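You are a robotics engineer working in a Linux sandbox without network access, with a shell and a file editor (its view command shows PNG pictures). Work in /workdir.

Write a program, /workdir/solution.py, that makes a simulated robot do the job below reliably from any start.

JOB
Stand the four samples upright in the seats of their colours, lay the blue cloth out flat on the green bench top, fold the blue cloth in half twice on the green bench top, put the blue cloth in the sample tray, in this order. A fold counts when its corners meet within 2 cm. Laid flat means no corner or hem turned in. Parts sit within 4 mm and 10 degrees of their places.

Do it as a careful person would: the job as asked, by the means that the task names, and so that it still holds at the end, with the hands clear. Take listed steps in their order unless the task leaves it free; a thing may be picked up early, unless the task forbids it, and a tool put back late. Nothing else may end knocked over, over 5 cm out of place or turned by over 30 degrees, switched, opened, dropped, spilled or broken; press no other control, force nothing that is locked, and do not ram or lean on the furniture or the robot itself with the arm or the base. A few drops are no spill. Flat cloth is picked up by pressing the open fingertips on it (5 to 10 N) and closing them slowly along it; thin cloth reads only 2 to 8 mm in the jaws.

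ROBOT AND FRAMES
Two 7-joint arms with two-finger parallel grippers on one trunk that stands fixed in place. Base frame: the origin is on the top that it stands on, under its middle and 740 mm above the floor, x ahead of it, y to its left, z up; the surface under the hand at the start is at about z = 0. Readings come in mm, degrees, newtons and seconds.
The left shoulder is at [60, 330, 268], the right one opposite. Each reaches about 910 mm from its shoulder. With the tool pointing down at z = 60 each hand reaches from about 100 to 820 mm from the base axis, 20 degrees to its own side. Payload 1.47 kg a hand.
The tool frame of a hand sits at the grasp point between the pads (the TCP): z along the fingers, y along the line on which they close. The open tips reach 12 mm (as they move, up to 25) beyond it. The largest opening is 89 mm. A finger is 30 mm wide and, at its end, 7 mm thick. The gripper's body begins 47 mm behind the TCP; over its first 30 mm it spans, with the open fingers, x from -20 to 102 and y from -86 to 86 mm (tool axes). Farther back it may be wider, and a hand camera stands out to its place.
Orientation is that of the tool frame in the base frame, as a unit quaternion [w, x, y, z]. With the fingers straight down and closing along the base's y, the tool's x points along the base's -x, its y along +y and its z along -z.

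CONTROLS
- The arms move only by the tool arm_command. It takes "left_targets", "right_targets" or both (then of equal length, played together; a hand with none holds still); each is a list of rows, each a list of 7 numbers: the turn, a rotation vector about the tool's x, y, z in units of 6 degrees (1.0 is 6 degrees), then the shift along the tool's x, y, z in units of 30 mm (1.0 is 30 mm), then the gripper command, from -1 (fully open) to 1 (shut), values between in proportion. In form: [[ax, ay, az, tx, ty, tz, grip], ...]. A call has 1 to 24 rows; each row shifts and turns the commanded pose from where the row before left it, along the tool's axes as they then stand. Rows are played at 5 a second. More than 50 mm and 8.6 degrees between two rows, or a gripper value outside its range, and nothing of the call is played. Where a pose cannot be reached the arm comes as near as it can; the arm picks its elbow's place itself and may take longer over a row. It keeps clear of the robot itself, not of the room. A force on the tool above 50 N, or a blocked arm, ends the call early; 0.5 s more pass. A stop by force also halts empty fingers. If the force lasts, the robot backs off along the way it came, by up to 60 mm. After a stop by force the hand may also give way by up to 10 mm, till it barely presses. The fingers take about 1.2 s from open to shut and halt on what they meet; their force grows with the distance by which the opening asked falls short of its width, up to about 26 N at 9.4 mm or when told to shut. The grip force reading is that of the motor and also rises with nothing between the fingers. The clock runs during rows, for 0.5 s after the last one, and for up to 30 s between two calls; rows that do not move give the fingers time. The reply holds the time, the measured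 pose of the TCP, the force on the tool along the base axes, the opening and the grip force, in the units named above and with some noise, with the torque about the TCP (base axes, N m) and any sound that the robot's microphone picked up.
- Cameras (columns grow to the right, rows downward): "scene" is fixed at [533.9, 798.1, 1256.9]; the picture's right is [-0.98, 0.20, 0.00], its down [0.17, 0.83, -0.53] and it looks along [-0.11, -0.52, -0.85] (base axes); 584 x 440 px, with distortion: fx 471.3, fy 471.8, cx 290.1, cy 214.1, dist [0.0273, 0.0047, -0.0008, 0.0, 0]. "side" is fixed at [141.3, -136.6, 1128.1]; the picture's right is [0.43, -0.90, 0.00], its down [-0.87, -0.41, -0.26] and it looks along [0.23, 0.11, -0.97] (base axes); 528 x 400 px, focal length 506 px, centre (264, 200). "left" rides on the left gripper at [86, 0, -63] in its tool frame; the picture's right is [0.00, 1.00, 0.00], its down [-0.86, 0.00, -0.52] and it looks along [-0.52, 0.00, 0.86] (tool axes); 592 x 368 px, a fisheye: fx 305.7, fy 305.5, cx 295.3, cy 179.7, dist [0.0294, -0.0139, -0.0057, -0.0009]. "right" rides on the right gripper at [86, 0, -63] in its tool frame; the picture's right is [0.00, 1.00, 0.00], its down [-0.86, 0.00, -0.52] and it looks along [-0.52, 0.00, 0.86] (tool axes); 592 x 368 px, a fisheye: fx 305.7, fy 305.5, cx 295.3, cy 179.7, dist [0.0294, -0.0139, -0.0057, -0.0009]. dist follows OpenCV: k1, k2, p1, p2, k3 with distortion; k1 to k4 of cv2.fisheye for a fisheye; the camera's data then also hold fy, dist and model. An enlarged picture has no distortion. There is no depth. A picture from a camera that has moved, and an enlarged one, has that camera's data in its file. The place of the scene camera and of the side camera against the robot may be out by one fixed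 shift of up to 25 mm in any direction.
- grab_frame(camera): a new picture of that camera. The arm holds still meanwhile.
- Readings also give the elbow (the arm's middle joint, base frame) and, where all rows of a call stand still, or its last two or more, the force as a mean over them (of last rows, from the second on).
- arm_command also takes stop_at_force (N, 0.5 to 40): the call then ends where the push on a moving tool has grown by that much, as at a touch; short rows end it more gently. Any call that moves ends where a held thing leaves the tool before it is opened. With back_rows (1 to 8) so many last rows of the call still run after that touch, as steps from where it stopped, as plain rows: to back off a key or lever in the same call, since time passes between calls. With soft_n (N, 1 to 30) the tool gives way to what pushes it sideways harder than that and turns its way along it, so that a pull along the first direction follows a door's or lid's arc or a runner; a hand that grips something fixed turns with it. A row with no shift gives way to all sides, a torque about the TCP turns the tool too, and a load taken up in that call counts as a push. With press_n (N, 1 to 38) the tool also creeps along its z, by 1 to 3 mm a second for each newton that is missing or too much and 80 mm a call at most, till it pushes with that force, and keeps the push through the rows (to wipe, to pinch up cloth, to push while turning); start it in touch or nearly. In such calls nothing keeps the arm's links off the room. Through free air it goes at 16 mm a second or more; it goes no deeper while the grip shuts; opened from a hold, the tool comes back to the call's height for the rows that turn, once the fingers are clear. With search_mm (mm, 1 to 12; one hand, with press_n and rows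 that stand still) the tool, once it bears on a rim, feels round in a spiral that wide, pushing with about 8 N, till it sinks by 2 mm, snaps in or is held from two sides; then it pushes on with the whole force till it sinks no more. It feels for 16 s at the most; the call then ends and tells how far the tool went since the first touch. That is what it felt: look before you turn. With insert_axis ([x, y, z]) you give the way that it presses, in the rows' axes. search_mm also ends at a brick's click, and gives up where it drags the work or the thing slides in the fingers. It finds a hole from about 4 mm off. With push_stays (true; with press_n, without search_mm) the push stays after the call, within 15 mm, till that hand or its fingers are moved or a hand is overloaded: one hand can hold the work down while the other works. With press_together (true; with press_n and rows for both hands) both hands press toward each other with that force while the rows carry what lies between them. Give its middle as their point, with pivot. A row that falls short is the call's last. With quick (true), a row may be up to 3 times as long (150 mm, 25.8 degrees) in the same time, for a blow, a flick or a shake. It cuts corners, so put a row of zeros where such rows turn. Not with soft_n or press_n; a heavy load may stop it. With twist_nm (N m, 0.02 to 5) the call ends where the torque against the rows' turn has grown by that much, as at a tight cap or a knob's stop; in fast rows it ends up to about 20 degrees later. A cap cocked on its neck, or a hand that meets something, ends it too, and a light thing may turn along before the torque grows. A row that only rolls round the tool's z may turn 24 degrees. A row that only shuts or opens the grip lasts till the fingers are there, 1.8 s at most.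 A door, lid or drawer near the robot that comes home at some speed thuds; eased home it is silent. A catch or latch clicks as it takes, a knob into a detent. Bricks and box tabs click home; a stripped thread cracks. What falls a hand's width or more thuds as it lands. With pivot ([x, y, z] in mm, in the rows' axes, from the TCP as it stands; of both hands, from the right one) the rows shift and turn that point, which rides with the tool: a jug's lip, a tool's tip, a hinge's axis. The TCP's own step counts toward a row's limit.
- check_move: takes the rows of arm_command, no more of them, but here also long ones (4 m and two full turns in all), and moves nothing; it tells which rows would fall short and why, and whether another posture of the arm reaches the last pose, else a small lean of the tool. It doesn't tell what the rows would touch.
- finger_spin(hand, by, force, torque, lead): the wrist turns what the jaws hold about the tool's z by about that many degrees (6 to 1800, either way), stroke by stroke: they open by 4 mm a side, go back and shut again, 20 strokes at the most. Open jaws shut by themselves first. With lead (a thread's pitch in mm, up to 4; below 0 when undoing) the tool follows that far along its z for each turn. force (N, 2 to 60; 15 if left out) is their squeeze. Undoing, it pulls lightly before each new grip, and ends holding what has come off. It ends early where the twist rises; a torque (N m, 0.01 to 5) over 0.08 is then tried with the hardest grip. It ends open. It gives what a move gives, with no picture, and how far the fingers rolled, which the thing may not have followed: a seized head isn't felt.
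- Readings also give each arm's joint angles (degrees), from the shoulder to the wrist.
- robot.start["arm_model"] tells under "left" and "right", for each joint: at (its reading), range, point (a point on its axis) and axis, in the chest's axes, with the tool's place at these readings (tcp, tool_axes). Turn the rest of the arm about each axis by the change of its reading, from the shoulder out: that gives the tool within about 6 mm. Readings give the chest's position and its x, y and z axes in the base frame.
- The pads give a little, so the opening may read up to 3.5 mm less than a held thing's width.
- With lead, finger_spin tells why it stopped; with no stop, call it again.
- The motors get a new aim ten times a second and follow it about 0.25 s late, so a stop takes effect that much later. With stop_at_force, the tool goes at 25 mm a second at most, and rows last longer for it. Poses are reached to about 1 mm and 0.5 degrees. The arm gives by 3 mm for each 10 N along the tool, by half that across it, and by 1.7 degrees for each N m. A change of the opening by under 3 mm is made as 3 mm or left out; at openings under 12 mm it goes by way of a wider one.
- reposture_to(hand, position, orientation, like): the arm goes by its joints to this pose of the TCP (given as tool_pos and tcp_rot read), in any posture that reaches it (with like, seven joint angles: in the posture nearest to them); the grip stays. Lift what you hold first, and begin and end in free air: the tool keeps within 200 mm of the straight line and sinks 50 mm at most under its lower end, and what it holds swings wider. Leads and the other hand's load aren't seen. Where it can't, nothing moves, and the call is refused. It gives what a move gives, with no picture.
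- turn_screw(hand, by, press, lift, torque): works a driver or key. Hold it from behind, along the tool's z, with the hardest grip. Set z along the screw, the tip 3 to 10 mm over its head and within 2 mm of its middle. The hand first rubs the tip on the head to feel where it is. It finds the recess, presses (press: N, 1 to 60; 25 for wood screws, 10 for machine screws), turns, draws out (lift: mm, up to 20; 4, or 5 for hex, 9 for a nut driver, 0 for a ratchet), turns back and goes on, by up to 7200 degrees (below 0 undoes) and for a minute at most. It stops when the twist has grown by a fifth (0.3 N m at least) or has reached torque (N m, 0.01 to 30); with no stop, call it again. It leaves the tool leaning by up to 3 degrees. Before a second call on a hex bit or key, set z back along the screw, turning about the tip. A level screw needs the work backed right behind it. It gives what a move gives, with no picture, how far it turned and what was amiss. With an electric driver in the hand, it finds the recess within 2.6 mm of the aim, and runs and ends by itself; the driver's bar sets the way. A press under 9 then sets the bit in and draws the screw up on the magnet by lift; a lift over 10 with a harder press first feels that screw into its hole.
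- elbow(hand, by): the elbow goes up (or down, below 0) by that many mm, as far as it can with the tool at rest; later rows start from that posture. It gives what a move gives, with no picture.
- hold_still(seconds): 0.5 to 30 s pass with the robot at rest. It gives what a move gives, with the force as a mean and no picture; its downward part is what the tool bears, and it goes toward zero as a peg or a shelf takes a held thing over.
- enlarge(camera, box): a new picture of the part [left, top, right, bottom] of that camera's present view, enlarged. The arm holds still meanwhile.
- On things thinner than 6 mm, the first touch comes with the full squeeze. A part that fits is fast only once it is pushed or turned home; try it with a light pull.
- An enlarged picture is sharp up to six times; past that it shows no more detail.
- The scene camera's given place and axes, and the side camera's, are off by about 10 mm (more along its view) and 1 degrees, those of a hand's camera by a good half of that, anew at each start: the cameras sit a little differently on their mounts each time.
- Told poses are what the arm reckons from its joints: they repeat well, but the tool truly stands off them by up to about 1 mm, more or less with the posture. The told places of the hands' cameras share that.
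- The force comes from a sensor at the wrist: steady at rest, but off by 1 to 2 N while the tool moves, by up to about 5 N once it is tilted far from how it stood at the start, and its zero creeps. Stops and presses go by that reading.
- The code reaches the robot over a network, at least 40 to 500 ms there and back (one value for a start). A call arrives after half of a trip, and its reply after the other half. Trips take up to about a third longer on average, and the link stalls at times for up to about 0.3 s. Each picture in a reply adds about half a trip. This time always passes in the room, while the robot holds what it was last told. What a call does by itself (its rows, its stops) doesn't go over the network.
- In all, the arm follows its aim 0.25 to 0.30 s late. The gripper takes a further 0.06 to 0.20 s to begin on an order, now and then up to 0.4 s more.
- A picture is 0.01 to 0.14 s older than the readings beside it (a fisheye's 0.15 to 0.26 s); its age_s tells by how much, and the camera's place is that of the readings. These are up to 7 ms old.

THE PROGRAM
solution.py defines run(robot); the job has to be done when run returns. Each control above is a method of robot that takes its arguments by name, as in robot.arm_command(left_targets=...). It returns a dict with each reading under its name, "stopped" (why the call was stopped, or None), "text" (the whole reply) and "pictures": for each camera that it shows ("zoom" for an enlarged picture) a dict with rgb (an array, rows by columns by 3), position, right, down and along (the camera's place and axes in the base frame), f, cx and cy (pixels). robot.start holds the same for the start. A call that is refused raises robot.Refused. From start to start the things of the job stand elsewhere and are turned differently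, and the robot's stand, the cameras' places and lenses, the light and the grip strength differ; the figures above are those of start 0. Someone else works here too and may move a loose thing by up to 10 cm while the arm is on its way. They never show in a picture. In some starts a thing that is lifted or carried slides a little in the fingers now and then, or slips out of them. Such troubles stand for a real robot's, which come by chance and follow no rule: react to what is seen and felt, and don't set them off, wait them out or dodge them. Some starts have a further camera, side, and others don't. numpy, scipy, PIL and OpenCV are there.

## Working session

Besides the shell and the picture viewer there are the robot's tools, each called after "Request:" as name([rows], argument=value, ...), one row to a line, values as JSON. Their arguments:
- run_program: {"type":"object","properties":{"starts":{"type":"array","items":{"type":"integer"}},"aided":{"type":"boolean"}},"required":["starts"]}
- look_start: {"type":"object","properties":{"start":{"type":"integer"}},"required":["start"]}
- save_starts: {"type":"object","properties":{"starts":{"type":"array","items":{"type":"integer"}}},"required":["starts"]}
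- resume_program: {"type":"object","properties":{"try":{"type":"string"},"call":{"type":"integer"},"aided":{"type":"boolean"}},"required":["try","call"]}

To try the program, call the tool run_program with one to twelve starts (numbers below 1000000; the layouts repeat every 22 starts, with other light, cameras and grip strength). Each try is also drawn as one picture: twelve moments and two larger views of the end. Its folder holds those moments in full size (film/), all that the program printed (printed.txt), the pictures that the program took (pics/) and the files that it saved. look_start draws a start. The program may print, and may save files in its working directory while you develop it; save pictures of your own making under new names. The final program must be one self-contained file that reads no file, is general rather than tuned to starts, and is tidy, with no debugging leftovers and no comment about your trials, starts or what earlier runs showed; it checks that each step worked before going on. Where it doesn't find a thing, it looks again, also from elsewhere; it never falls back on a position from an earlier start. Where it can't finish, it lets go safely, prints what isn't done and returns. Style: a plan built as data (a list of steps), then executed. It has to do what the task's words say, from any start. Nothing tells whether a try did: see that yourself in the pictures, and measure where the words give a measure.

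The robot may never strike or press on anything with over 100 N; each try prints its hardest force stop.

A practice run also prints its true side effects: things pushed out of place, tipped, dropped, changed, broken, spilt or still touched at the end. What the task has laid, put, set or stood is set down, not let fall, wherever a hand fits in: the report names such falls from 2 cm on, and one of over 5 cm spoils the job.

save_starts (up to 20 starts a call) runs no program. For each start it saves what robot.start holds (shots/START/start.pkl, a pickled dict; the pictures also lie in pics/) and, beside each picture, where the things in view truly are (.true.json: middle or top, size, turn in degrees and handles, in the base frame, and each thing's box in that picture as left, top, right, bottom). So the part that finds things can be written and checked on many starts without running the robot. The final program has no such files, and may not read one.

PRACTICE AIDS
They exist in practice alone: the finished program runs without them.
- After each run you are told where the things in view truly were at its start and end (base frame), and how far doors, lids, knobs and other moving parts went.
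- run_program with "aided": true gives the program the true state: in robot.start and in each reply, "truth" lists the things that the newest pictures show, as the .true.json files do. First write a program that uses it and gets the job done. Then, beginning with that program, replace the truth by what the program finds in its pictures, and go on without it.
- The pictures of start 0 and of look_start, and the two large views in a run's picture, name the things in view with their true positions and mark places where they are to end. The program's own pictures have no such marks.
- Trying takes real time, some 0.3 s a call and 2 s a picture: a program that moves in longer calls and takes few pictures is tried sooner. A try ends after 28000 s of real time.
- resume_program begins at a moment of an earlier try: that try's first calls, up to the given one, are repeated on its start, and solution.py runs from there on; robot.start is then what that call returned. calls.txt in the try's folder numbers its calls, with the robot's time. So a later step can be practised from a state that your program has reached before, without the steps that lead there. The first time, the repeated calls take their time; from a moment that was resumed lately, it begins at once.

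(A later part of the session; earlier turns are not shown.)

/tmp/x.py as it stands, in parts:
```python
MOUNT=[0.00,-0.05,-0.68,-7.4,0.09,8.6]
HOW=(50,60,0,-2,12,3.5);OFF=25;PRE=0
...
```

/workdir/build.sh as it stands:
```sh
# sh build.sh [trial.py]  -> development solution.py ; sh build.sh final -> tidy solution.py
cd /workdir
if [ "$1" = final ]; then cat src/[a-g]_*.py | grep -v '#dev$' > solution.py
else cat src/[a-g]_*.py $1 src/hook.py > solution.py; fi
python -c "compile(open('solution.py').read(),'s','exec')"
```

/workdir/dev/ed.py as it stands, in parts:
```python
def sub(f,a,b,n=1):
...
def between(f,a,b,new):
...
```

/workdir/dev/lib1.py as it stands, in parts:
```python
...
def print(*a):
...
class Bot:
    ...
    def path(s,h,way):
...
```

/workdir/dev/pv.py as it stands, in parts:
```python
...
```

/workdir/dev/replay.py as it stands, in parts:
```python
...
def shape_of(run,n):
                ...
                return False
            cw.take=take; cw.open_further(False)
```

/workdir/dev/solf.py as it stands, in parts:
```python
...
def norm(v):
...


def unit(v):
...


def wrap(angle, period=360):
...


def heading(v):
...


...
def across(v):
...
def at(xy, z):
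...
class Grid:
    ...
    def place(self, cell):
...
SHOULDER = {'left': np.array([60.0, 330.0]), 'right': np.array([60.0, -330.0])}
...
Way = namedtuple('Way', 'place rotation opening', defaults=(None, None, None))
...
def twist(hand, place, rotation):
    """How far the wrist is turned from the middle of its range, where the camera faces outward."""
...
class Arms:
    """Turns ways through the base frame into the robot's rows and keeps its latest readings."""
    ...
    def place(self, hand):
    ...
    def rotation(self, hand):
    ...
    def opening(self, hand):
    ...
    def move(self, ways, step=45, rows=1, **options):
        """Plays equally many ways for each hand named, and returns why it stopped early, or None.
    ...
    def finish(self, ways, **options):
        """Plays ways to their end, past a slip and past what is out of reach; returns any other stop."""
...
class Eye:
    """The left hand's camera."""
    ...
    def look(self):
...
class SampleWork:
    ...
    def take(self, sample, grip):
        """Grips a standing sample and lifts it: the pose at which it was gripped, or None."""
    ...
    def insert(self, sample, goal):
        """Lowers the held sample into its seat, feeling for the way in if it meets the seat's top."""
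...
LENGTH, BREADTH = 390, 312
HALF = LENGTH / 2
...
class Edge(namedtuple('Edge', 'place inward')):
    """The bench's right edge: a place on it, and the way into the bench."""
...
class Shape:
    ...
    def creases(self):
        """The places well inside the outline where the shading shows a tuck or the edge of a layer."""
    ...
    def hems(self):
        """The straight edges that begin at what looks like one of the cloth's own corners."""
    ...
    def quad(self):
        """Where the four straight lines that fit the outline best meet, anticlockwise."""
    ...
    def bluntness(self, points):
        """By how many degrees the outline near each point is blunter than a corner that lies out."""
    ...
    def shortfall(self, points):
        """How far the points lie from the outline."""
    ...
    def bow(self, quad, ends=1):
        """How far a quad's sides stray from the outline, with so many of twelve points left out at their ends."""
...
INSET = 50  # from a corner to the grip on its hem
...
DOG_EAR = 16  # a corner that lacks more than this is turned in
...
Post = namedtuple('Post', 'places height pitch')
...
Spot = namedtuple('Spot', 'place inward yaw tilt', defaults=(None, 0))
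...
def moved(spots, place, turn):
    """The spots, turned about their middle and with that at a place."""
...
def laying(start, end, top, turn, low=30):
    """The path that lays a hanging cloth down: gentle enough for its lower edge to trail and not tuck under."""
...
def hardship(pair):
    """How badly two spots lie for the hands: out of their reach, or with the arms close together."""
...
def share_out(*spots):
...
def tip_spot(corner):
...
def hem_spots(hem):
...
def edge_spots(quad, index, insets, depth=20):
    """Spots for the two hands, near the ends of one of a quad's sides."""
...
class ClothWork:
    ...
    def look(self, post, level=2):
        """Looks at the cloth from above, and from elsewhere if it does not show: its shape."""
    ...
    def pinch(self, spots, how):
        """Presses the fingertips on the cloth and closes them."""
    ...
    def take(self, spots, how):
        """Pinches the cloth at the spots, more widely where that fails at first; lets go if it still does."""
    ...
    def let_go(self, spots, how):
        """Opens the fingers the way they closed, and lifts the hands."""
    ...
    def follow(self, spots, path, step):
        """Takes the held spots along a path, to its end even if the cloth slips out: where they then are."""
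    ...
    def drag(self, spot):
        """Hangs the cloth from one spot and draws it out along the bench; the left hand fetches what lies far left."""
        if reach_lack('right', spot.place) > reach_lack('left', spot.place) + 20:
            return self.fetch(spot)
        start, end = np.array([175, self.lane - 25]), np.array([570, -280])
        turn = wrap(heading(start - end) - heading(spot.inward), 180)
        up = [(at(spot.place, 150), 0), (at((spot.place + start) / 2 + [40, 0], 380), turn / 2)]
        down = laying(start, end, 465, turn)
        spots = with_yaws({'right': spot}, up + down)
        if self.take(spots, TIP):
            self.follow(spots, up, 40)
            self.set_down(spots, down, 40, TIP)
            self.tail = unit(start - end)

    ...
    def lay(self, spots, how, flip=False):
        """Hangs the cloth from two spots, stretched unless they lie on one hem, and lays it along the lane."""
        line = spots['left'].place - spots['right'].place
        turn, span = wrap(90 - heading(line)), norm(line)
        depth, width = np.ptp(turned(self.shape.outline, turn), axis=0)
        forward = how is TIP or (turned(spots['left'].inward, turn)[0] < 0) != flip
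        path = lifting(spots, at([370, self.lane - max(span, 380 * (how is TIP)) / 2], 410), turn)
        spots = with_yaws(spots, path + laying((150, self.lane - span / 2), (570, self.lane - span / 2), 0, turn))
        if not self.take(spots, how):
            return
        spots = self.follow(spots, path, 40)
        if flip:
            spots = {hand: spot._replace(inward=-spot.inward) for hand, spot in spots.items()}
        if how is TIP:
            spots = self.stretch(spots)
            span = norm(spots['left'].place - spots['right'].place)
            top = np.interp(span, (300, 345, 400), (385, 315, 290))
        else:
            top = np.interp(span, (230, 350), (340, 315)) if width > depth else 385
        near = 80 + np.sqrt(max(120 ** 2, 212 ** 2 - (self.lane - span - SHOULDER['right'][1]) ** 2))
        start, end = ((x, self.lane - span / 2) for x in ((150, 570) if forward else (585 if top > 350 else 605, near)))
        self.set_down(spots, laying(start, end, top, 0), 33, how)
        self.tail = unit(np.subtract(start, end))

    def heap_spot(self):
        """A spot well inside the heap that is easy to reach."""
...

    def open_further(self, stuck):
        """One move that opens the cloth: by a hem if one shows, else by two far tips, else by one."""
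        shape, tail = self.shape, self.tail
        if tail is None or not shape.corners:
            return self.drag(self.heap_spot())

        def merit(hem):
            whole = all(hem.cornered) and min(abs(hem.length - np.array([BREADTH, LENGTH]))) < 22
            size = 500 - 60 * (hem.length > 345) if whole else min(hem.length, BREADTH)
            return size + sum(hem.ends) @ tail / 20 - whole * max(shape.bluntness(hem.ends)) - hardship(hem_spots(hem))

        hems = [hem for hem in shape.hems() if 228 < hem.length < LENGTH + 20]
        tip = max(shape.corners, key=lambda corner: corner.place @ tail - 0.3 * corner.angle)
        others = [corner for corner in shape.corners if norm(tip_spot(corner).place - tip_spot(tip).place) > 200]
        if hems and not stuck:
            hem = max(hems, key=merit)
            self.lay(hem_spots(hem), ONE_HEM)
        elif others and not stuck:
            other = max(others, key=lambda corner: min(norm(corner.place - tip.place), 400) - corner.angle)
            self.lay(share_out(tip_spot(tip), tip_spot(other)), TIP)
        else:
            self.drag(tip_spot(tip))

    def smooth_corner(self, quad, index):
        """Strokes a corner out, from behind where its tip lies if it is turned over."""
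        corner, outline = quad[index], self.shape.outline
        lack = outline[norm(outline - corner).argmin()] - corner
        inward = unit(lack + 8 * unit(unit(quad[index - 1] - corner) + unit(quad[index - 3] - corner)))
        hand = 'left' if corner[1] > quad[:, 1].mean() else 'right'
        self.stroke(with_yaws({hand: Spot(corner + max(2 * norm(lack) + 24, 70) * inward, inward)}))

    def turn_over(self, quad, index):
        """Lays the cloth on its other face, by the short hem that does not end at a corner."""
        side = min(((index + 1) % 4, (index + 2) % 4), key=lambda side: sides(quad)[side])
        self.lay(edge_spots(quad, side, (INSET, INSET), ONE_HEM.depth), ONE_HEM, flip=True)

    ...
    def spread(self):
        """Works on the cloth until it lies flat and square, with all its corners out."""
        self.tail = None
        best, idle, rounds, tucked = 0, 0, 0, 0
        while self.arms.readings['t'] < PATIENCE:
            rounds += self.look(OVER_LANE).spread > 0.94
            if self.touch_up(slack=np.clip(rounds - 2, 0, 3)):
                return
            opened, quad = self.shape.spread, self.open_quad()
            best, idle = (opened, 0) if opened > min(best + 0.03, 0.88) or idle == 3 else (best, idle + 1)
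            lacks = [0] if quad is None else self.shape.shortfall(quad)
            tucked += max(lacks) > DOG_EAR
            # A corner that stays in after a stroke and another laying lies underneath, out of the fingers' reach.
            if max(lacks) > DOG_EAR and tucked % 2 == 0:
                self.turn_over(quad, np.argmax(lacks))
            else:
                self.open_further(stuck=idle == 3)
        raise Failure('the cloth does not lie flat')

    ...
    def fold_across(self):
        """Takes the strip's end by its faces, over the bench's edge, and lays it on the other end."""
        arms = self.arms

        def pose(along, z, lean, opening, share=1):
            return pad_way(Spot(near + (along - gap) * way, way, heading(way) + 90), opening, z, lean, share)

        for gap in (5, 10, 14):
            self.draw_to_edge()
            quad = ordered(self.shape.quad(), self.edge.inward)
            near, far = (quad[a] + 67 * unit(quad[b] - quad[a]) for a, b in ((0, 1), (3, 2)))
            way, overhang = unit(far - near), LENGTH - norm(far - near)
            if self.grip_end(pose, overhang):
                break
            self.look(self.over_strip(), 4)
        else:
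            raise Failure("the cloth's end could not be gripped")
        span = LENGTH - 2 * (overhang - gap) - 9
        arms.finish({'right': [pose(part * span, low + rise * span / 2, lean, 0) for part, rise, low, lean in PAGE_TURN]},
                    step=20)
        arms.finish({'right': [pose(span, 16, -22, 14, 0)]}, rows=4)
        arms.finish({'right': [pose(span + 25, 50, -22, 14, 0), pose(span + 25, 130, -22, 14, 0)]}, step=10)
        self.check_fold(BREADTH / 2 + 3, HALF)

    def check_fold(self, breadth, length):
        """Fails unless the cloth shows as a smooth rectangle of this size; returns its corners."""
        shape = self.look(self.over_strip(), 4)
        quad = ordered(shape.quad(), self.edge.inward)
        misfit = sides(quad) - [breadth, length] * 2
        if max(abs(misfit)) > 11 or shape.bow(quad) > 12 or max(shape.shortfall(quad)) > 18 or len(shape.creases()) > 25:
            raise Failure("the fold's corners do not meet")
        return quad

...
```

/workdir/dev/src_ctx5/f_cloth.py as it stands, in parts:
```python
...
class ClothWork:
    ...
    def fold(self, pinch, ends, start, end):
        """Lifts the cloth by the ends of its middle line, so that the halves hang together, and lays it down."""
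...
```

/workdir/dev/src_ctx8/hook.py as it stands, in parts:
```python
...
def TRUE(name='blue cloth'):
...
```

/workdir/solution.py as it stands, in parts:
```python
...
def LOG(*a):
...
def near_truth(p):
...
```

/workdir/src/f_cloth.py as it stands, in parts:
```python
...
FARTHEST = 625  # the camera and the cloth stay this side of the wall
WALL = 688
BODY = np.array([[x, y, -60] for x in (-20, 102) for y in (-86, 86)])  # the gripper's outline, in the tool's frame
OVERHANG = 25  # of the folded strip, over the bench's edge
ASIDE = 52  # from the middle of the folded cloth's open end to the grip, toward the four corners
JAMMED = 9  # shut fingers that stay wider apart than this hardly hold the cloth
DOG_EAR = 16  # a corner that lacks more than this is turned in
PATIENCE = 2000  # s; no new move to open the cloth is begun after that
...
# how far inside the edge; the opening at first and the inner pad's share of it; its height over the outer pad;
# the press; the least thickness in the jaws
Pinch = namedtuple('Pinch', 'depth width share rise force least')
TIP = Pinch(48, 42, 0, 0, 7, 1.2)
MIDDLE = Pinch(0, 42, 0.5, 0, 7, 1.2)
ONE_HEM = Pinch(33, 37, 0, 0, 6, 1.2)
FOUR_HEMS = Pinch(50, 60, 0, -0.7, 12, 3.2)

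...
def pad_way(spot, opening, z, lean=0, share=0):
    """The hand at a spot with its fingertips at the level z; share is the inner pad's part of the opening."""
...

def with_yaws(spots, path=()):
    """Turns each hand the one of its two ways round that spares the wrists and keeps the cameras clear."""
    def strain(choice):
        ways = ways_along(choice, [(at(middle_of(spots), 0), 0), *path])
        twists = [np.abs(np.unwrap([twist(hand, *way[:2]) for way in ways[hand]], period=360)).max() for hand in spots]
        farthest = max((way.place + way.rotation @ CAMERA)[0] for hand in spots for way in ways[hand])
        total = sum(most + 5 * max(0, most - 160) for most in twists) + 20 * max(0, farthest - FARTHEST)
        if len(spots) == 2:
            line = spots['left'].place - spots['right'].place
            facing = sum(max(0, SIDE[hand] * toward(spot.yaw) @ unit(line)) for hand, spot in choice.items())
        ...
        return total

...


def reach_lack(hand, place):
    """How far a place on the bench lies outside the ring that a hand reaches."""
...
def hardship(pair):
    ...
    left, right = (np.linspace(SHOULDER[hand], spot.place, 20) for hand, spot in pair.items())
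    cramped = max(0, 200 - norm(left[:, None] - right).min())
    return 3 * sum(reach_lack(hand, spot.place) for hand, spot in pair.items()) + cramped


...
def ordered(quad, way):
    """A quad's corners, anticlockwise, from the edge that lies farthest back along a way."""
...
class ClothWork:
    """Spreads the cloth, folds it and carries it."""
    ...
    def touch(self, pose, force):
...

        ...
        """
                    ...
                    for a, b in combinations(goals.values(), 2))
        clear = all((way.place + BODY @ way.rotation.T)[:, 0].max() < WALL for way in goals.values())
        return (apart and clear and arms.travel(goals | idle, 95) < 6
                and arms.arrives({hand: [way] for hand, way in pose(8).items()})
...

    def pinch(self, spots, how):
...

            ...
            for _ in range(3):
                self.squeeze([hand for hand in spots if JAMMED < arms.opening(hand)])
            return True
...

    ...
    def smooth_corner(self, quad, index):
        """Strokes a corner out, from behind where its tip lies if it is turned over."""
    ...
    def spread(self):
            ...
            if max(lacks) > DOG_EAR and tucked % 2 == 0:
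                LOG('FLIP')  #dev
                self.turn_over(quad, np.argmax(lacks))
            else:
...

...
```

```bash
cd /workdir; cat dev/x.sh; cat dev/e59.py; grep -il "flip" dev/e[3-5]*.py; for s in 76 77 78 79 80 81 84 85; do echo "== $s"; grep -E "FOLD|TRAY|scooped|hangs|carried" runs/122_start$s/log.txt | tail -8| cut -c1-200; done
```

```text
# sh dev/x.sh exp.py run "PARAMS"
cd /workdir; M=$(grep -h survey runs/$2/log.txt | head -1 | grep -oE '\[[^]]*\]' | head -1)
(echo; echo "MOUNT=$M"; echo "$3"; cat dev/$1) > /tmp/x.py; sh build.sh /tmp/x.py
def G(tag):
    c=TRUE(); C=np.array(c['own_corners']); d=[C[i]-C[j] for i,j in combinations(range(4),2)]
    LOG(tag,C.astype(int),'3d %.0f'%max(norm(np.array(d))),'2d %.0f'%max(norm(np.array(d)[:,:2])),c['lies_open'],c['top_z'])
def trial(robot):
    global FOUR_HEMS, ASIDE
    arms = Arms(robot); eye = Eye(arms); cw=ClothWork(arms,eye); cw.lane=120
    eye.mount=np.array(MOUNT); cw.edge=Edge(np.array([400.,-430]),np.array([0,1.]))
    how=Pinch(*HOW)
    quad=np.array([[553.,-58],[395,-56],[392,-254],[549,-257]])
    along=unit(quad[1]-quad[0]); inward=across(along); hem=(quad[0]+quad[1])/2+OFF*along
    top=HALF+10
    spot=Spot(hem+how.depth*inward,inward,heading(-along)); spots={'left':spot}
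    def pat(s,force=10,gap=0):
        cw.touch(lambda z:{'left':pad_way(s,gap,z,share=0.5)},force); arms.move({'left':[Way()]},rows=5,press_n=force)
        arms.finish({'left':[Way(at(arms.place('left'),95))]})
    if PRE:
        pat(spot._replace(place=hem+12*inward+8*along)); G('prepat')
    if not cw.pinch(spots,how): return
    G('pinched')
    cw.follow(spots, [(at(spot.place + 0.15 * HALF * inward, 0.52 * top), 0), (at(spot.place, 1.15 * top), 0)], 20)
    G('hangs')
    mid=np.array([420,-60.]); back=inward
    start,end=mid+112*back, mid-58*back-OFF*across(back)
    path=laying(start,end,top,heading(start-end)-heading(inward),32)
    cw.follow(spots,path[:1],20); arms.move({'left':[Way()]},rows=5)
    s=cw.follow(spots,path[1:],20)['left']; G('down')
    cw.let_go({'left':s},how._replace(width=28)); G('laid')
    side=-across(s.inward)
    def W(out,z,aside=0): return pad_way(s._replace(place=s.place-out*s.inward+aside*side),0,z,share=0.5)
    pat(s._replace(place=s.place-10*s.inward+(50-OFF)*side)); G('pat')
== 76
== 77
#253 FOLD [-1.94,3.0,-2.4,3.0] 2.0 [3.0,1.67,1.43,3.7] 0 [4,4,6,2,7,5]
#259    scooped [[395,-151,1],[393,-149,3],[394,-148,18],[400,-148,19]]
#262 hangs t648 ([432,-156,227],[0,0,0],6.5)
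#262    hangs [[390,-153,198],[389,-149,203],[389,-149,217],[395,-148,218]]
#265 carried t662 ([256,546,221],[0,0,0],4.9)
#265    carried [[300,555,193],[303,554,197],[300,552,213],[294,549,214]]
#275 TRAY [0.40,4.3,-7.7,-32.5] 7.2 [4.0,3.4,3.8,3.3] 214 [89.3,111] [4,8,17,9,18,11]
#412 FOLD [-1.94,2.5,-2.9,12.6] 6.7 [7.6,1.94,4.9,19.6] 203 ([18.0,25.0,7.0],[-3.0,15.0,12.0])
== 78
#420 FOLD [-0.69,4.8,-4.8,3.0] 1.75 [3.0,1.71,0.39,3.4] 0 [10,9,7,16,13,11]
#430 FOLD [-0.48,5.1,-4.8,3.1] 1.85 [3.0,2.9,0.63,3.4] 0 [10,9,7,16,13,11]
#436    scooped [[394,-56,19],[404,-48,20],[398,-52,1],[397,-49,5]]
#439 hangs t983 ([431,-60,227],[0,0,0],5.7)
#439    hangs [[389,-58,220],[400,-50,221],[393,-57,199],[392,-52,203]]
#442 carried t996 ([222,686,221],[0,0,0],5.2)
#442    carried [[263,669,214],[249,666,215],[261,669,192],[258,665,197]]
#452 TRAY [-1.41,5.5,-0.57,-30.1] 6.0 [2.2,4.1,4.4,0.83] 87 [88.9,122] [16,8,5,24,20,5]
== 79
#419 FOLD [-1.14,5.1,-3.6,0.50] 2.9 [2.3,1.55,3.0,2.6] 0 [28,8,5,27,29,4]
#429 FOLD [-0.89,5.3,-3.9,0.59] 1.59 [2.1,2.6,3.1,2.6] 0 [28,8,5,27,29,4]
#435    scooped [[396,-105,13],[404,-107,12],[394,-105,28],[396,-103,18]]
#438 hangs t899 ([427,-108,228],[0,0,0],4.3)
#438    hangs [[391,-107,215],[399,-108,214],[389,-105,230],[391,-104,220]]
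#441 carried t913 ([279,620,221],[0,0,0],3.9)
#441    carried [[311,645,206],[304,642,204],[309,646,224],[310,644,212]]
#451 TRAY [3.9,11.5,-8.2,-28.8] 17.2 [2.9,4.0,25.0,0.74] 0 [98.4,101] [22,8,2,24,22,6]
== 80
#729 FOLD [-1.11,-1.03,-4.1,4.3] 2.1 [3.2,1.85,0.87,5.0] 0 [13,14,16,2,5,4]
#739 FOLD [-1.40,-0.76,-4.0,4.4] 1.66 [2.7,2.2,1.27,4.8] 1 [13,14,16,2,5,4]
#745    scooped [[420,-109,44],[395,-104,21],[393,-102,16],[393,-106,9]]
#748 hangs t1506 ([422,-108,228],[0,0,0],5.2)
#748    hangs [[414,-108,246],[389,-104,222],[386,-103,217],[387,-106,211]]
#751 carried t1520 ([259,675,221],[0,0,0],4.4)
#751    carried [[262,678,238],[288,693,218],[291,694,209],[289,696,203]]
#761 TRAY [-12.9,-21.8,4.2,1.49] 8.4 [8.6,2.1,3.8,2.7] 1553 [87.5,117] [53,53,53,5,13,12]
== 81
#262 FOLD [-2.3,4.4,-5.8,1.49] 2.5 [2.7,1.14,2.1,0.62] 0 [5,5,1,9,6,4]
#272 FOLD [-2.2,4.5,-5.9,1.62] 1.80 [2.7,1.02,1.71,0.49] 0 [5,5,1,9,6,4]
#278    scooped [[393,-153,5],[397,-154,7],[390,-150,12],[390,-151,11]]
#281 hangs t664 ([424,-155,227],[0,0,0],6.4)
#281    hangs [[389,-155,203],[395,-155,199],[386,-151,212],[386,-152,211]]
#284 carried t678 ([245,530,221],[0,0,0],4.3)
#284    carried [[271,553,195],[266,551,192],[275,551,207],[274,554,206]]
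#294 TRAY [-3.3,-26.0,-0.91,7.5] 3.4 [10.6,3.1,3.6,1.54] 17 [93.5,116] [5,8,5,12,10,8]
== 84
#264 FOLD [2.0,3.4,-0.03,4.9] 2.2 [3.5,0.72,0.57,2.5] 0 [9,13,11,16,13,16]
#270    scooped [[409,-81,1],[396,-85,8],[394,-84,7],[399,-92,38]]
#273 hangs t534 ([432,-96,226],[0,0,-1],10.8)
#273    hangs [[390,-84,1],[380,-74,1],[392,-82,207],[394,-91,236]]
#276 carried t548 ([232,726,222],[0,0,-1],2.4)
#276    carried [[257,743,17],[272,741,16],[269,717,208],[263,735,236]]
#286 TRAY [-48.7,38.9,10.7,19.5] 21.6 [16.3,5.3,10.1,33.5] 850 [88.2,133] [17,213,212,220,220,22]
#485 FOLD [-7.8,-2.5,0.95,9.4] 14.7 [5.5,2.8,1.43,3.6] 40 ([2.0,-6.0,-10.0],[3.0,-4.0,0.00])
== 85
#251 FOLD [-1.48,2.5,-1.50,5.2] 1.60 [3.7,0.99,4.5,1.50] 0 [6,13,4,11,7,11]
#261 FOLD [-1.48,1.92,-1.50,5.3] 1.71 [3.8,0.95,3.2,1.53] 0 [6,13,4,11,7,11]
#267    scooped [[411,-98,14],[409,-99,15],[397,-95,9],[402,-93,16]]
#270 hangs t545 ([432,-101,228],[0,0,0],4.1)
#270    hangs [[407,-100,215],[405,-100,216],[393,-95,211],[398,-94,217]]
#273 carried t558 ([317,656,220],[-1,0,-1],4.1)
#273    carried [[340,643,208],[340,643,209],[348,631,205],[344,635,211]]
#283 TRAY [4.0,10.7,-14.6,-27.3] 14.8 [4.4,8.1,19.4,2.4] 0 [91.8,102] [9,12,6,20,14,6]
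```

```bash
cd /workdir; grep -h -B1 STOPPED runs/127_start*/log.txt | grep -vE "^--" | grep -B1 -v "left the tool" | grep -E "STOPPED|TOUCH" | cut -c1-260 | head -30; grep -h "FOLD" runs/127_start*/log.txt | cut -c1-120; python dev/pv.py 215 127_86:338,357,374,393,412,433,487,504,524,543
```

```text
#191 TOUCH tug 0
#196   STOPPED stopped in row 6 (left hand): the arm was blocked; the commanded pose is now the measured one
#356   STOPPED stopped in row 1 (right hand): the arm was blocked (arm near the robot's body); the commanded pose is now the measured one
#357   STOPPED stopped in row 2 (right hand): the arm was blocked (arm near the robot's body); the commanded pose is now the measured one
#358   STOPPED stopped in row 1 (right hand): the arm was blocked (arm near the robot's body); the commanded pose is now the measured one
#589   STOPPED stopped in row 19 (right hand): the held thing left the tool; the commanded pose is now the measured one
#25   STOPPED stopped in row 4 (left hand): the held thing left the tool; the commanded pose is now the measured one
#109   STOPPED stopped in row 7 (left hand): the held thing left the tool; the commanded pose is now the measured one
#309 TOUCH smooth_corner 3
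#316   STOPPED stopped in row 2 (left hand): the held thing left the tool; the commanded pose is now the measured one
#377   STOPPED stopped in row 4 (left hand): the held thing left the tool; the commanded pose is now the measured one
#533 TOUCH tug 0
#538   STOPPED stopped in row 10 (left hand): the arm was blocked; the commanded pose is now the measured one
#213 TOUCH tug 0
#218   STOPPED stopped in row 10 (left hand): the arm was blocked; the commanded pose is now the measured one
#258   STOPPED stopped in row 4 (right hand): the held thing left the tool; the commanded pose is now the measured one
#358 TOUCH tug 0
#363   STOPPED stopped in row 10 (left hand): the arm was blocked; the commanded pose is now the measured one
#417 TOUCH smooth_corner 2
#424   STOPPED stopped in row 2 (right hand): the held thing left the tool; the commanded pose is now the measured one
#692 TOUCH smooth_corner 1
#700   STOPPED stopped in row 2 (right hand): the held thing left the tool; the commanded pose is now the measured one
#242 FOLD [0.80,1.33,-3.4,8.0] 2.3 [2.8,0.52,5.0,9.2] 0 
#265 FOLD [-3.2,4.5,-0.49,1.83] 2.1 [5.2,2.5,1.43,2.7] 21 
#275 FOLD [-3.8,4.5,0.20,2.0] 2.0 [3.7,2.7,0.51,2.8] 23 
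#214 FOLD [-1.59,-2.2,0.72,8.1] 3.7 [3.6,3.5,3.3,8.5] 0 
#237 FOLD [1.32,-4.7,-2.6,2.9] 2.4 [4.7,3.0,2.9,3.7] 0 
#247 FOLD [1.80,-4.4,-2.7,2.9] 2.6 [4.8,3.0,3.1,3.8] 0 
#388 FOLD [324,193,-1.44,-55.0] 296 [8.1,338,9.0,9.7] 1312 
#634 FOLD [-1.01,0.66,-1.78,14.7] 11.7 [5.2,1.96,2.6,15.5] 690 
#857 FOLD [-3.4,-4.6,-2.2,4.2] 3.7 [3.9,4.7,0.34,8.1] 0 
#893 FOLD [-4.0,0.67,-2.6,3.4] 1.99 [0.85,1.00,2.6,2.6] 0 
#901 FOLD [-3.7,0.98,-2.8,2.7] 1.87 [0.91,1.47,3.2,1.61] 0 
#222 FOLD [0.29,0.64,-2.7,4.4] 4.0 [1.92,0.67,2.9,10.6] 0 
#245 FOLD [0.00,0.00,-0.00,0.00] 1.65 [2.1,2.1,3.0,3.0] 13 
#255 FOLD [0.00,0.32,0.00,-0.53] 1.60 [2.1,2.1,3.0,2.5] 13 
#269 FOLD [12.0,-143,46.6,-153] 54.8 [5.7,1.59,68.1,35.8] 2485 
#492 FOLD [-5.0,-0.38,0.12,15.6] 9.0 [17.8,1.38,0.69,4.4] 251 
#845 FOLD [-1.80,-2.4,0.97,7.3] 5.0 [7.0,3.1,0.57,3.4] 159 
#231 FOLD [-0.65,-2.2,-1.37,11.5] 5.0 [6.8,0.41,2.1,8.7] 2 
#420 FOLD [-0.29,-3.3,-5.5,2.4] 10.2 [4.1,1.91,0.29,12.4] 29 
```

View /workdir/v/m.png

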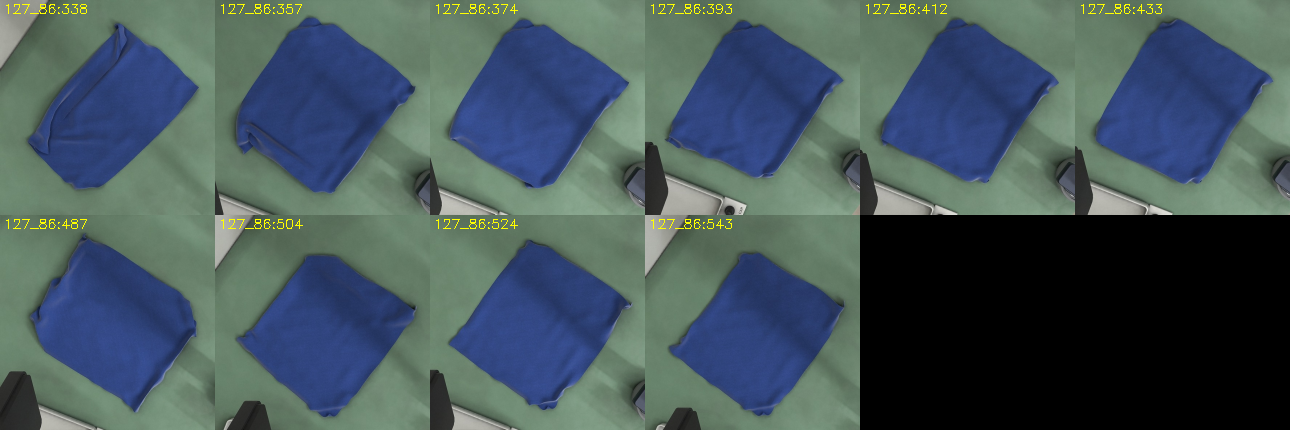

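```bash
cd /workdir; cat dev/ed.py; cat > /tmp/e1.py <<'E'
exec(open('dev/ed.py').read())
F='src/f_cloth.py'
sub(F,"ASIDE = 52 ","ASIDE = 35 ")
sub(F,"JAMMED = 9  # shut fingers that stay wider apart than this hardly hold the cloth\n","")
sub(F,"""# the press; the least thickness in the jaws
Pinch = namedtuple('Pinch', 'depth width share rise force least')
TIP = Pinch(48, 42, 0, 0, 7, 1.2)
MIDDLE = Pinch(0, 42, 0.5, 0, 7, 1.2)
ONE_HEM = Pinch(33, 37, 0, 0, 6, 1.2)
FOUR_HEMS = Pinch(50, 60, 0, -0.7, 12, 3.2)""","""# the press; the least and the greatest thickness in the jaws that make a good hold
Pinch = namedtuple('Pinch', 'depth width share rise force least most')
TIP = Pinch(48, 42, 0, 0, 7, 1.2, 9)
MIDDLE = Pinch(0, 42, 0.5, 0, 7, 1.2, 4.4)
ONE_HEM = Pinch(33, 37, 0, 0, 6, 1.2, 7)
FOUR_HEMS = Pinch(50, 60, 0, -0.7, 11, 3.2, 9)""")
sub(F,"if JAMMED < arms.opening(hand)","if how.most < arms.opening(hand)")
sub(F,'''def with_yaws(spots, path=()):
    """Turns each hand the one of its two ways round that spares the wrists and keeps the cameras clear."""''','''def wall_excess(ways):
    """How far the grippers would reach past their limit before the wall."""
    return max(0, *((way.place + BODY @ way.rotation.T)[:, 0].max() - WALL for way in ways))


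def cramped(spots):
    """The same for hands that are about to pinch at these spots."""
    return wall_excess(pad_way(spot, TIP.width, 0) for spot in spots.values())


def with_yaws(spots, path=()):
    """Turns each hand the one of its two ways round that spares the wrists and keeps the cameras clear."""''')
sub(F,"""        total = sum(most + 5 * max(0, most - 160) for most in twists) + 20 * max(0, farthest - FARTHEST)
""","""        total = sum(most + 5 * max(0, most - 160) for most in twists) + 20 * max(0, farthest - FARTHEST)
        total += 400 * (cramped(choice) > 0)
""")
sub(F,"""    cramped = max(0, 200 - norm(left[:, None] - right).min())
    return 3 * sum(reach_lack(hand, spot.place) for hand, spot in pair.items()) + cramped""","""    crowding = max(0, 200 - norm(left[:, None] - right).min())
    return 3 * sum(reach_lack(hand, spot.place) for hand, spot in pair.items()) + crowding""")
sub(F,"""        clear = all((way.place + BODY @ way.rotation.T)[:, 0].max() < WALL for way in goals.values())
        return (apart and clear and arms.travel""","""        return (apart and not wall_excess(goals.values()) and arms.travel""")
E
python /tmp/e1.py; python dev/pv.py 200 127_83:595,601,633,639; sed -n '/#595/,/#601/p' runs/127_start83/log.txt | cut -c1-200; python - <<'E'
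import sys; sys.path.insert(0,'/workdir/dev')
from replay import *
for n in (595,633,785,823):
    sh,edge,d=shape_of('127_start83',n)
    q=ordered(sh.quad(),(1,0)); 
    class A: pass
    cw=ClothWork(A(),None); cw.shape=sh
    def stroke(spots):
        for h,s in spots.items():
            w=pad_way(s,10,70); print(n,h,q[3].round(),s.place.round(),round(heading(s.inward)),round(wrap(s.yaw)),round(twist(h,*w[:2])),round((w.place+BODY@w.rotation.T)[:,0].max()), norm(s.place-SHOULDER[h]).round())
    cw.stroke=stroke; cw.smooth_corner(q,3)
E
```

```text
def sub(f,a,b,n=1):
    s=open('/workdir/src/'+f).read(); assert s.count(a)>=1,(f,a); s=s.replace(a,b) if n==0 else s.replace(a,b,n); open('/workdir/src/'+f,'w').write(s)
def between(f,a,b,new):
    s=open('/workdir/src/'+f).read(); i=s.index(a); j=s.index(b,i) if b else len(s); open('/workdir/src/'+f,'w').write(s[:i]+new+s[j:])
#595 look 1.01 None
#595 quad [-0.18,-2.2,0.55,-0.97] [1.00,7.4,2.1,24.6] [0.00,3.1,0.00,38.3] 6.2 1.21 6 (,,,)
#595 TOUCH smooth_corner 3
#601 look 1.01 None
595 left [621. 172.] [562. 127.] -143 127 -32 696 541.0
633 left [628. 148.] [573.  98.] -138 132 -24 709 563.0
785 left [620. 169.] [569. 118.] -135 135 -23 706 552.0
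823 left [630. 145.] [577.  93.] -135 -45 159 656 569.0Traceback (most recent call last):
  File "/tmp/e1.py", line 3, in <module>
    sub(F,"ASIDE = 52 ","ASIDE = 35 ")
    ~~~^^^^^^^^^^^^^^^^^^^^^^^^^^^^^^^
  File "<string>", line 3, in sub
FileNotFoundError: [Errno 2] No such file or directory: '/workdir/src/src/f_cloth.py'
```

```bash
cd /workdir; sed -i "s#F='src/f_cloth.py'#F='f_cloth.py'#" /tmp/e1.py; cat >> /tmp/e1.py <<'E'
sub(F,"np.array([570, -280])","np.array([530, -300])")
sub(F,'''        """Hangs the cloth from two spots, stretched unless they lie on one hem, and lays it along the lane."""
''','''        """Hangs the cloth from two spots, stretched unless they lie on one hem, and lays it along the lane.

        Returns whether there was room to try.
        """
''')
sub(F,"""        if not self.take(spots, how):
            return
        spots = self.follow(spots, path, 40)""","""        if cramped(spots):
            return False
        if not self.take(spots, how):
            return True
        spots = self.follow(spots, path, 40)""")
sub(F,"""        self.tail = unit(np.subtract(start, end))
""","""        self.tail = unit(np.subtract(start, end))
        return True
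""")
between(F,"    def open_further(self, stuck):","    def smooth_corner(",'''    def grips(self, tip, idle):
        """Pairs of spots to lay the cloth by, the best first: on a hem if one shows, else on a tip and one far from it."""
        shape, tail = self.shape, self.tail

        def merit(hem):
            whole = all(hem.cornered) and min(abs(hem.length - np.array([BREADTH, LENGTH]))) < 22
            size = 500 - 60 * (hem.length > 345) if whole else min(hem.length, BREADTH)
            return size + sum(hem.ends) @ tail / 20 - whole * max(shape.bluntness(hem.ends)) - hardship(hem_spots(hem))

        # If the last laying did not help, the edge that it held is likely a fold.
        if idle and 0.75 < shape.spread < 0.9:
            LOG('SIDE', 0)  #dev
            yield edge_spots(ordered(shape.quad(), -tail), 0, (INSET + 10, INSET + 10), ONE_HEM.depth), ONE_HEM
        for hem in sorted(shape.hems(), key=merit, reverse=True):
            if 228 < hem.length < LENGTH + 20:
                LOG('HEM', hem.length, hem.cornered, near_truth(hem.ends[0]), near_truth(hem.ends[1]))  #dev
                yield hem_spots(hem), ONE_HEM
        for other in sorted(shape.corners, key=lambda corner: corner.angle - min(norm(corner.place - tip.place), 400)):
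            if norm(tip_spot(other).place - tip_spot(tip).place) > 200:
                LOG('ENDS', norm(other.place - tip.place), near_truth(tip.place), near_truth(other.place))  #dev
                yield share_out(tip_spot(tip), tip_spot(other)), TIP

    def open_further(self, idle):
        """One move that opens the cloth, after so many that did not: with two hands if it can be, else with one."""
        if self.tail is None or not self.shape.corners:
            return self.drag(self.heap_spot())
        tip = max(self.shape.corners, key=lambda corner: corner.place @ self.tail - 0.3 * corner.angle)
        if idle == 3 or not any(self.lay(*grip) for grip in self.grips(tip, idle)):
            LOG('DRAG', near_truth(tip.place))  #dev
            self.drag(tip_spot(tip))

''')
sub(F,"""            if max(lacks) > DOG_EAR and tucked % 2 == 0:
                LOG('FLIP')  #dev
                self.turn_over(quad, np.argmax(lacks))
            else:
                self.open_further(stuck=idle == 3)""","""            if not (max(lacks) > DOG_EAR and tucked % 2 == 0 and self.turn_over(quad, np.argmax(lacks))):
                self.open_further(idle)""")
sub(F,"""        self.lay(edge_spots(quad, side, (INSET, INSET), ONE_HEM.depth), ONE_HEM, flip=True)""","""        LOG('FLIP')  #dev
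        return self.lay(edge_spots(quad, side, (INSET, INSET), ONE_HEM.depth), ONE_HEM, flip=True)""")
sub(F,"max(abs(misfit)) > 11 or shape.bow(quad) > 12 or max(shape.shortfall(quad)) > 18 or len(shape.creases()) > 25","max(abs(misfit)) > 14 or shape.bow(quad) > 12 or max(shape.shortfall(quad)) > 18 or len(shape.creases()) > 70")
sub(F,"(overhang - gap) - 9","(overhang - gap) - 5")
E
python /tmp/e1.py && sh build.sh final && cp solution.py dev/solf.py && sed -i 's/cw.open_further(False)/cw.open_further(0)/' dev/replay.py && python dev/replay.py | cut -c1-170; grep -l "lean\|LEAN" dev/e[45]*.py; ls -lt dev/e*.py | head -20 | awk '{print $8,$9}' | tr '\n' ' '
```

```text
127_start83 130 ENDS {'left': (array([387.,  21.]), -86, 4, -134, 412), 'right': (array([ 552., -228.]), 128, 38, -152, 633)}
127_start83 153 ENDS {'left': (array([380., -83.]), -99, 171, 42, 497), 'right': (array([ 591., -294.]), 123, 33, -149, 666)}
127_start83 211 HEM {'left': (array([496., -69.]), -156, -66, 154, 600), 'right': (array([ 570., -248.]), -156, -66, 104, 674)}
127_start83 267 ENDS {'left': (array([380., -32.]), -69, 21, -112, 422), 'right': (array([ 574., -258.]), 140, 50, -137, 668)}
127_start83 290 ENDS {'right': (array([382., -86.]), -61, -151, -12, 502)}
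127_start86 245 HEM {'left': (array([340.,  -4.]), -19, -109, 122, 437), 'right': (array([ 298., -125.]), -19, 71, -153, 368)}
127_start86 657 ENDS {'left': (array([577.,  84.]), 176, 86, -69, 683), 'right': (array([ 557., -168.]), 176, 86, -111, 663)}
127_start86 732 ENDS {'left': (array([396.,  23.]), -5, 85, -51, 463), 'right': (array([ 577., -169.]), 158, 68, -128, 684)}
127_start86 807 ENDS {'left': (array([424., -37.]), -7, 83, -50, 491), 'right': (array([ 567., -274.]), 103, 13, -171, 610)}
127_start86 830 ENDS {'left': (array([359., -77.]), -52, 38, -88, 415), 'right': (array([ 589., -241.]), 136, 46, -141, 680)}
127_start86 853 ENDS {'right': (array([ 370., -163.]), -6, -96, 54, 445)}
127_start86 908 ENDS {'left': (array([ 306., -139.]), -16, 74, -42, 374), 'right': (array([ 577., -247.]), -172, -82, 89, 686)}
127_start88 184 ENDS {'left': (array([ 208., -148.]), -17, 73, -32, 276), 'right': (array([ 551., -227.]), 138, 48, -142, 643)}
127_start90 106 ENDS {'left': (array([388., -69.]), -50, 40, -89, 445), 'right': (array([ 567., -224.]), 112, 22, -167, 626)}
127_start90 523 ENDS {'left': (array([365., -36.]), -31, 59, -70, 431), 'right': (array([ 553., -236.]), 114, 24, -164, 615)}
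127_start90 945 ENDS {'left': (array([442.,  -5.]), -34, 56, -82, 507), 'right': (array([ 540., -271.]), 114, 24, -161, 602)}
127_start91 272 ENDS {'left': (array([503.,  81.]), -37, 53, -98, 567), 'right': (array([ 575., -222.]), 57, -33, 136, 628)}
127_start91 493 ENDS {'left': (array([386.,  -3.]), -73, 17, -119, 424), 'right': (array([ 558., -258.]), 128, 38, -148, 640)}
127_start91 523 ENDS {'left': (array([ 314., -106.]), -31, 59, -60, 380), 'right': (array([ 552., -269.]), 120, 30, -155, 622)}
127_start91 546 ENDS {'left': (array([ 372., -215.]), -8, 82, -36, 439), 'right': (array([ 600., -261.]), 116, 26, -159, 666)}
127_start91 647 ENDS {'left': (array([544., 121.]), -79, 11, -148, 576), 'right': (array([ 562., -265.]), 147, 57, -129, 663)}
127_start91 677 ENDS {'left': (array([441., -82.]), -76, 14, -120, 476), 'right': (array([ 553., -278.]), 128, 38, -146, 635)}
127_start91 700 ENDS {'left': (array([474., -44.]), -153, -63, 158, 576), 'right': (array([ 577., -238.]), -153, -63, 107, 679)}
dev/e46.py
dev/e47.py
04:02 dev/e59.py 02:25 dev/e58.py 02:06 dev/e57.py 01:34 dev/e56.py 01:16 dev/e55.py 01:01 dev/e54.py 00:56 dev/e53.py 20:26 dev/e52.py 20:04 dev/e51.py 19:54 dev/ed.py 19:06 dev/e50.py 18:17 dev/e49.py 18:08 dev/e48.py 18:04 dev/e47.py 18:00 dev/e46.py 17:46 dev/e45.py 17:26 dev/e44.py 17:20 dev/e39.py 17:17 dev/e43.py 17:15 dev/e42.py 
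```

```bash
cd /workdir; grep -n -i "lean" dev/e46.py dev/e47.py | head -8 | cut -c1-200; cat > dev/e60.py <<'E'
def G(tag):
    c=TRUE(); C=np.array(c['own_corners']); d=[C[i]-C[j] for i,j in combinations(range(4),2)]
    LOG(tag,C.astype(int),'3d %.0f'%max(norm(np.array(d))),'2d %.0f'%max(norm(np.array(d)[:,:2])),c['lies_open'],c['top_z'])
def trial(robot):
    arms = Arms(robot); eye = Eye(arms); cw=ClothWork(arms,eye); cw.lane=120
    eye.mount=np.array(MOUNT); cw.edge=Edge(np.array([400.,-430]),np.array([0,1.]))
    how=Pinch(*HOW)
    quad=np.array([[553.,-58],[395,-56],[392,-254],[549,-257]])
    along=unit(quad[1]-quad[0]); inward=across(along); hem=(quad[0]+quad[1])/2+OFF*along
    top=HALF+10
    spot=Spot(hem+how.depth*inward,inward,heading(-along)); spots={'left':spot}
    G('before')
    if not cw.pinch(spots,how): return
    G('pinched')
    cw.follow(spots, [(at(spot.place + 0.15 * HALF * inward, 0.52 * top), 0), (at(spot.place, 1.15 * top), 0)], 20)
    G('hangs')
    mid=np.array([420,-100.]); back=-inward if FLIP else inward
    start,end=mid+112*back, mid-58*back-OFF*across(inward)
    path=laying(start,end,top,heading(start-end)-heading(back),32)
    cw.follow(spots,path[:1],20); arms.move({'left':[Way()]},rows=5)
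    s=cw.follow(spots,path[1:-1],20)['left']
    s=moved(spots,*path[-1])['left']
    if FLIP: s=s._replace(inward=-s.inward)
    def P(out,z,opening,lean=LEAN): return pad_way(s._replace(place=s.place-out*s.inward),opening,z,lean,1 if LEAN else 0)
    arms.finish({'left':[P(0,Z,0)._replace(opening=None)]},step=20); G('down')
    if LEAN:
        arms.finish({'left':[P(0,Z,16)]},rows=4); G('opened')
        arms.finish({'left':[P(30,Z+30,16),P(40,120,16)]},step=10)
    else: cw.let_go({'left':s},how._replace(width=28))
    arms.move({'left':[Way()]},rows=5); G('laid')
    cw.look(Post([mid],480,20),4)
E
sh dev/x.sh e60.py 102_start73 "HOW=(50,60,0,-0.7,11,3.2,9);OFF=35;FLIP=1;LEAN=0;Z=7"
```

```text
dev/e46.py:1:def tipway(p, lean, opening, side=0, yaw=180):
dev/e46.py:3:    R=leaning(yaw,np.array([0,1.]),lean); c=np.array([0,np.cos(np.radians(lean)),np.sin(np.radians(lean))])
dev/e47.py:1:def tipway(p, lean, opening, side=0, yaw=180):
dev/e47.py:3:    R=leaning(yaw,np.array([0,1.]),lean); c=np.array([0,np.cos(np.radians(lean)),np.sin(np.radians(lean))])
```

Request:
resume_program(try="102_start73", call=230, aided=true)

```text
start 73: the program ran to its end; ended at 520 s after 20 calls; force stops 0; side effects: none; picture: runs/128_start73/film.png
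truly, at the start (base frame, mm): green handle middle [239.0, 626.0, 30.0], turned -5.0 degrees; red runner middle [226.0, 532.0, 20.0], turned -5.0 degrees; brass ferrule middle [136.0, 535.0, 27.0], turned -5.0 degrees; black end cap middle [149.0, 629.0, 16.0], turned -5.0 degrees; blue cloth middle [164.0, -154.0, 19.0], its own corners [[159.0, -167.0, 1.0], [194.0, -268.0, 13.0], [179.0, -233.0, 1.0], [24.0, -58.0, 1.0]], 29% lying open; green bench top top [345.0, 195.0, 0.0], turned -90.0 degrees; sample tray top [187.0, 601.0, 4.0], turned -5.0 degrees; sample tray middle [184.0, 571.0, 14.0], turned -5.0 degrees
truly, at the end (base frame, mm): green handle middle [86.0, 450.0, 31.0], turned -9.0 degrees; red runner middle [144.0, 445.0, 21.0], turned -4.0 degrees; brass ferrule middle [201.0, 440.0, 28.0], turned -5.0 degrees; black end cap middle [260.0, 434.0, 17.0], turned -4.0 degrees; blue cloth middle [415.0, -115.0, 9.0], its own corners [[342.0, -154.0, 16.0], [339.0, -172.0, 21.0], [335.0, -204.0, 15.0], [339.0, -210.0, 8.0]], 25% lying open; green bench top top [345.0, 195.0, 0.0], turned -90.0 degrees; sample tray top [187.0, 601.0, 4.0], turned -5.0 degrees
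```

```bash
cd /workdir; d=$(ls -d runs/* | sort -V | tail -1); echo $d; cut -c1-200 $d/log.txt
```

```text
runs/128_start73
#0 before [[396,-60,1],[397,-66,2],[396,-56,1],[400,-61,11]] 3d 12 2d 10 0.27 16.0
#6 pinched t494 ([442,-107,28],[0,4,18],6.3)
#6 pinched [[403,-92,1],[404,-93,4],[403,-94,11],[406,-95,17]] 3d 17 2d 4 0.23 33.0
#7   short 12 left [438,-107,236,-0.73] [17,27,41,89,-18,72,-120]
#7 hangs [[395,-99,194],[398,-98,198],[396,-97,207],[400,-97,213]] 3d 20 2d 5 0.08 229
#11 down [[345,-140,6],[348,-141,7],[346,-141,15],[351,-141,20]] 3d 15 2d 6 0.18 45.0
#14 laid [[342,-154,16],[339,-172,21],[335,-204,15],[339,-210,8]] 3d 57 2d 56 0.25 45.0
#20 look 0.24 (((342,-154,16),(339,-172,21),(335,-204,15),(339,-210,8)),0.25,45.0)
#20 END real 176
```

```bash
cd /workdir; sh dev/x.sh e60.py 102_start73 "HOW=(50,60,0,-0.7,11,3.2,9);OFF=35;FLIP=0;LEAN=35;Z=14"
```

```text
(no output)
```

Request:
resume_program(try="102_start73", call=230, aided=true)

```text
start 73: the program ran to its end; ended at 525 s after 21 calls; force stops 0; side effects: none; picture: runs/129_start73/film.png
truly, at the start (base frame, mm): green handle middle [239.0, 626.0, 30.0], turned -5.0 degrees; red runner middle [226.0, 532.0, 20.0], turned -5.0 degrees; brass ferrule middle [136.0, 535.0, 27.0], turned -5.0 degrees; black end cap middle [149.0, 629.0, 16.0], turned -5.0 degrees; blue cloth middle [164.0, -154.0, 19.0], its own corners [[159.0, -167.0, 1.0], [194.0, -268.0, 13.0], [179.0, -233.0, 1.0], [24.0, -58.0, 1.0]], 29% lying open; green bench top top [345.0, 195.0, 0.0], turned -90.0 degrees; sample tray top [187.0, 601.0, 4.0], turned -5.0 degrees; sample tray middle [184.0, 571.0, 14.0], turned -5.0 degrees
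truly, at the end (base frame, mm): green handle middle [86.0, 450.0, 31.0], turned -9.0 degrees; red runner middle [144.0, 445.0, 21.0], turned -4.0 degrees; brass ferrule middle [201.0, 440.0, 28.0], turned -5.0 degrees; black end cap middle [260.0, 434.0, 17.0], turned -4.0 degrees; blue cloth middle [423.0, -86.0, 6.0], its own corners [[340.0, -24.0, 1.0], [340.0, -23.0, 1.0], [332.0, -12.0, 1.0], [338.0, -10.0, 2.0]], 25% lying open; green bench top top [345.0, 195.0, 0.0], turned -90.0 degrees; sample tray top [187.0, 601.0, 4.0], turned -5.0 degrees
```

```bash
cd /workdir; d=$(ls -d runs/* | sort -V | tail -1); echo $d; cut -c1-200 $d/log.txt; python dev/pv.py 300 128_73:-1 129_73:-1 122_77:275 122_78:452 122_79:451 122_81:294 122_85:283
```

```text
runs/129_start73
#0 before [[396,-60,1],[397,-66,2],[396,-56,1],[400,-61,11]] 3d 12 2d 10 0.27 16.0
#6 pinched t494 ([441,-107,28],[0,3,16],6.3)
#6 pinched [[399,-98,1],[400,-98,5],[400,-98,12],[405,-97,16]] 3d 16 2d 6 0.23 33.0
#7   short 10 left [438,-107,236,-0.73] [17,26,41,89,-18,72,-120]
#7 hangs [[395,-102,196],[395,-100,202],[394,-98,211],[400,-97,214]] 3d 19 2d 7 0.08 231
#11 down [[346,-51,8],[344,-46,12],[343,-38,16],[348,-35,19]] 3d 20 2d 16 0.23 40.0
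#12 opened [[344,-41,1],[344,-42,14],[344,-41,17],[347,-37,20]] 3d 20 2d 6 0.23 39.0
#14 laid [[340,-24,1],[340,-23,1],[332,-12,1],[338,-10,2]] 3d 14 2d 14 0.25 20.0
#14 RELAX left (-62.6,33.1,94.3,151,-32.8,9.8,-112)
#16 RELAXED (-0.40,-23.8,0.40,115,0.00,88.8,0.00) None
#21 look 0.25 (((340,-24,1),(340,-23,1),(332,-12,1),(338,-10,2)),0.25,20.0)
#21 END real 196
```

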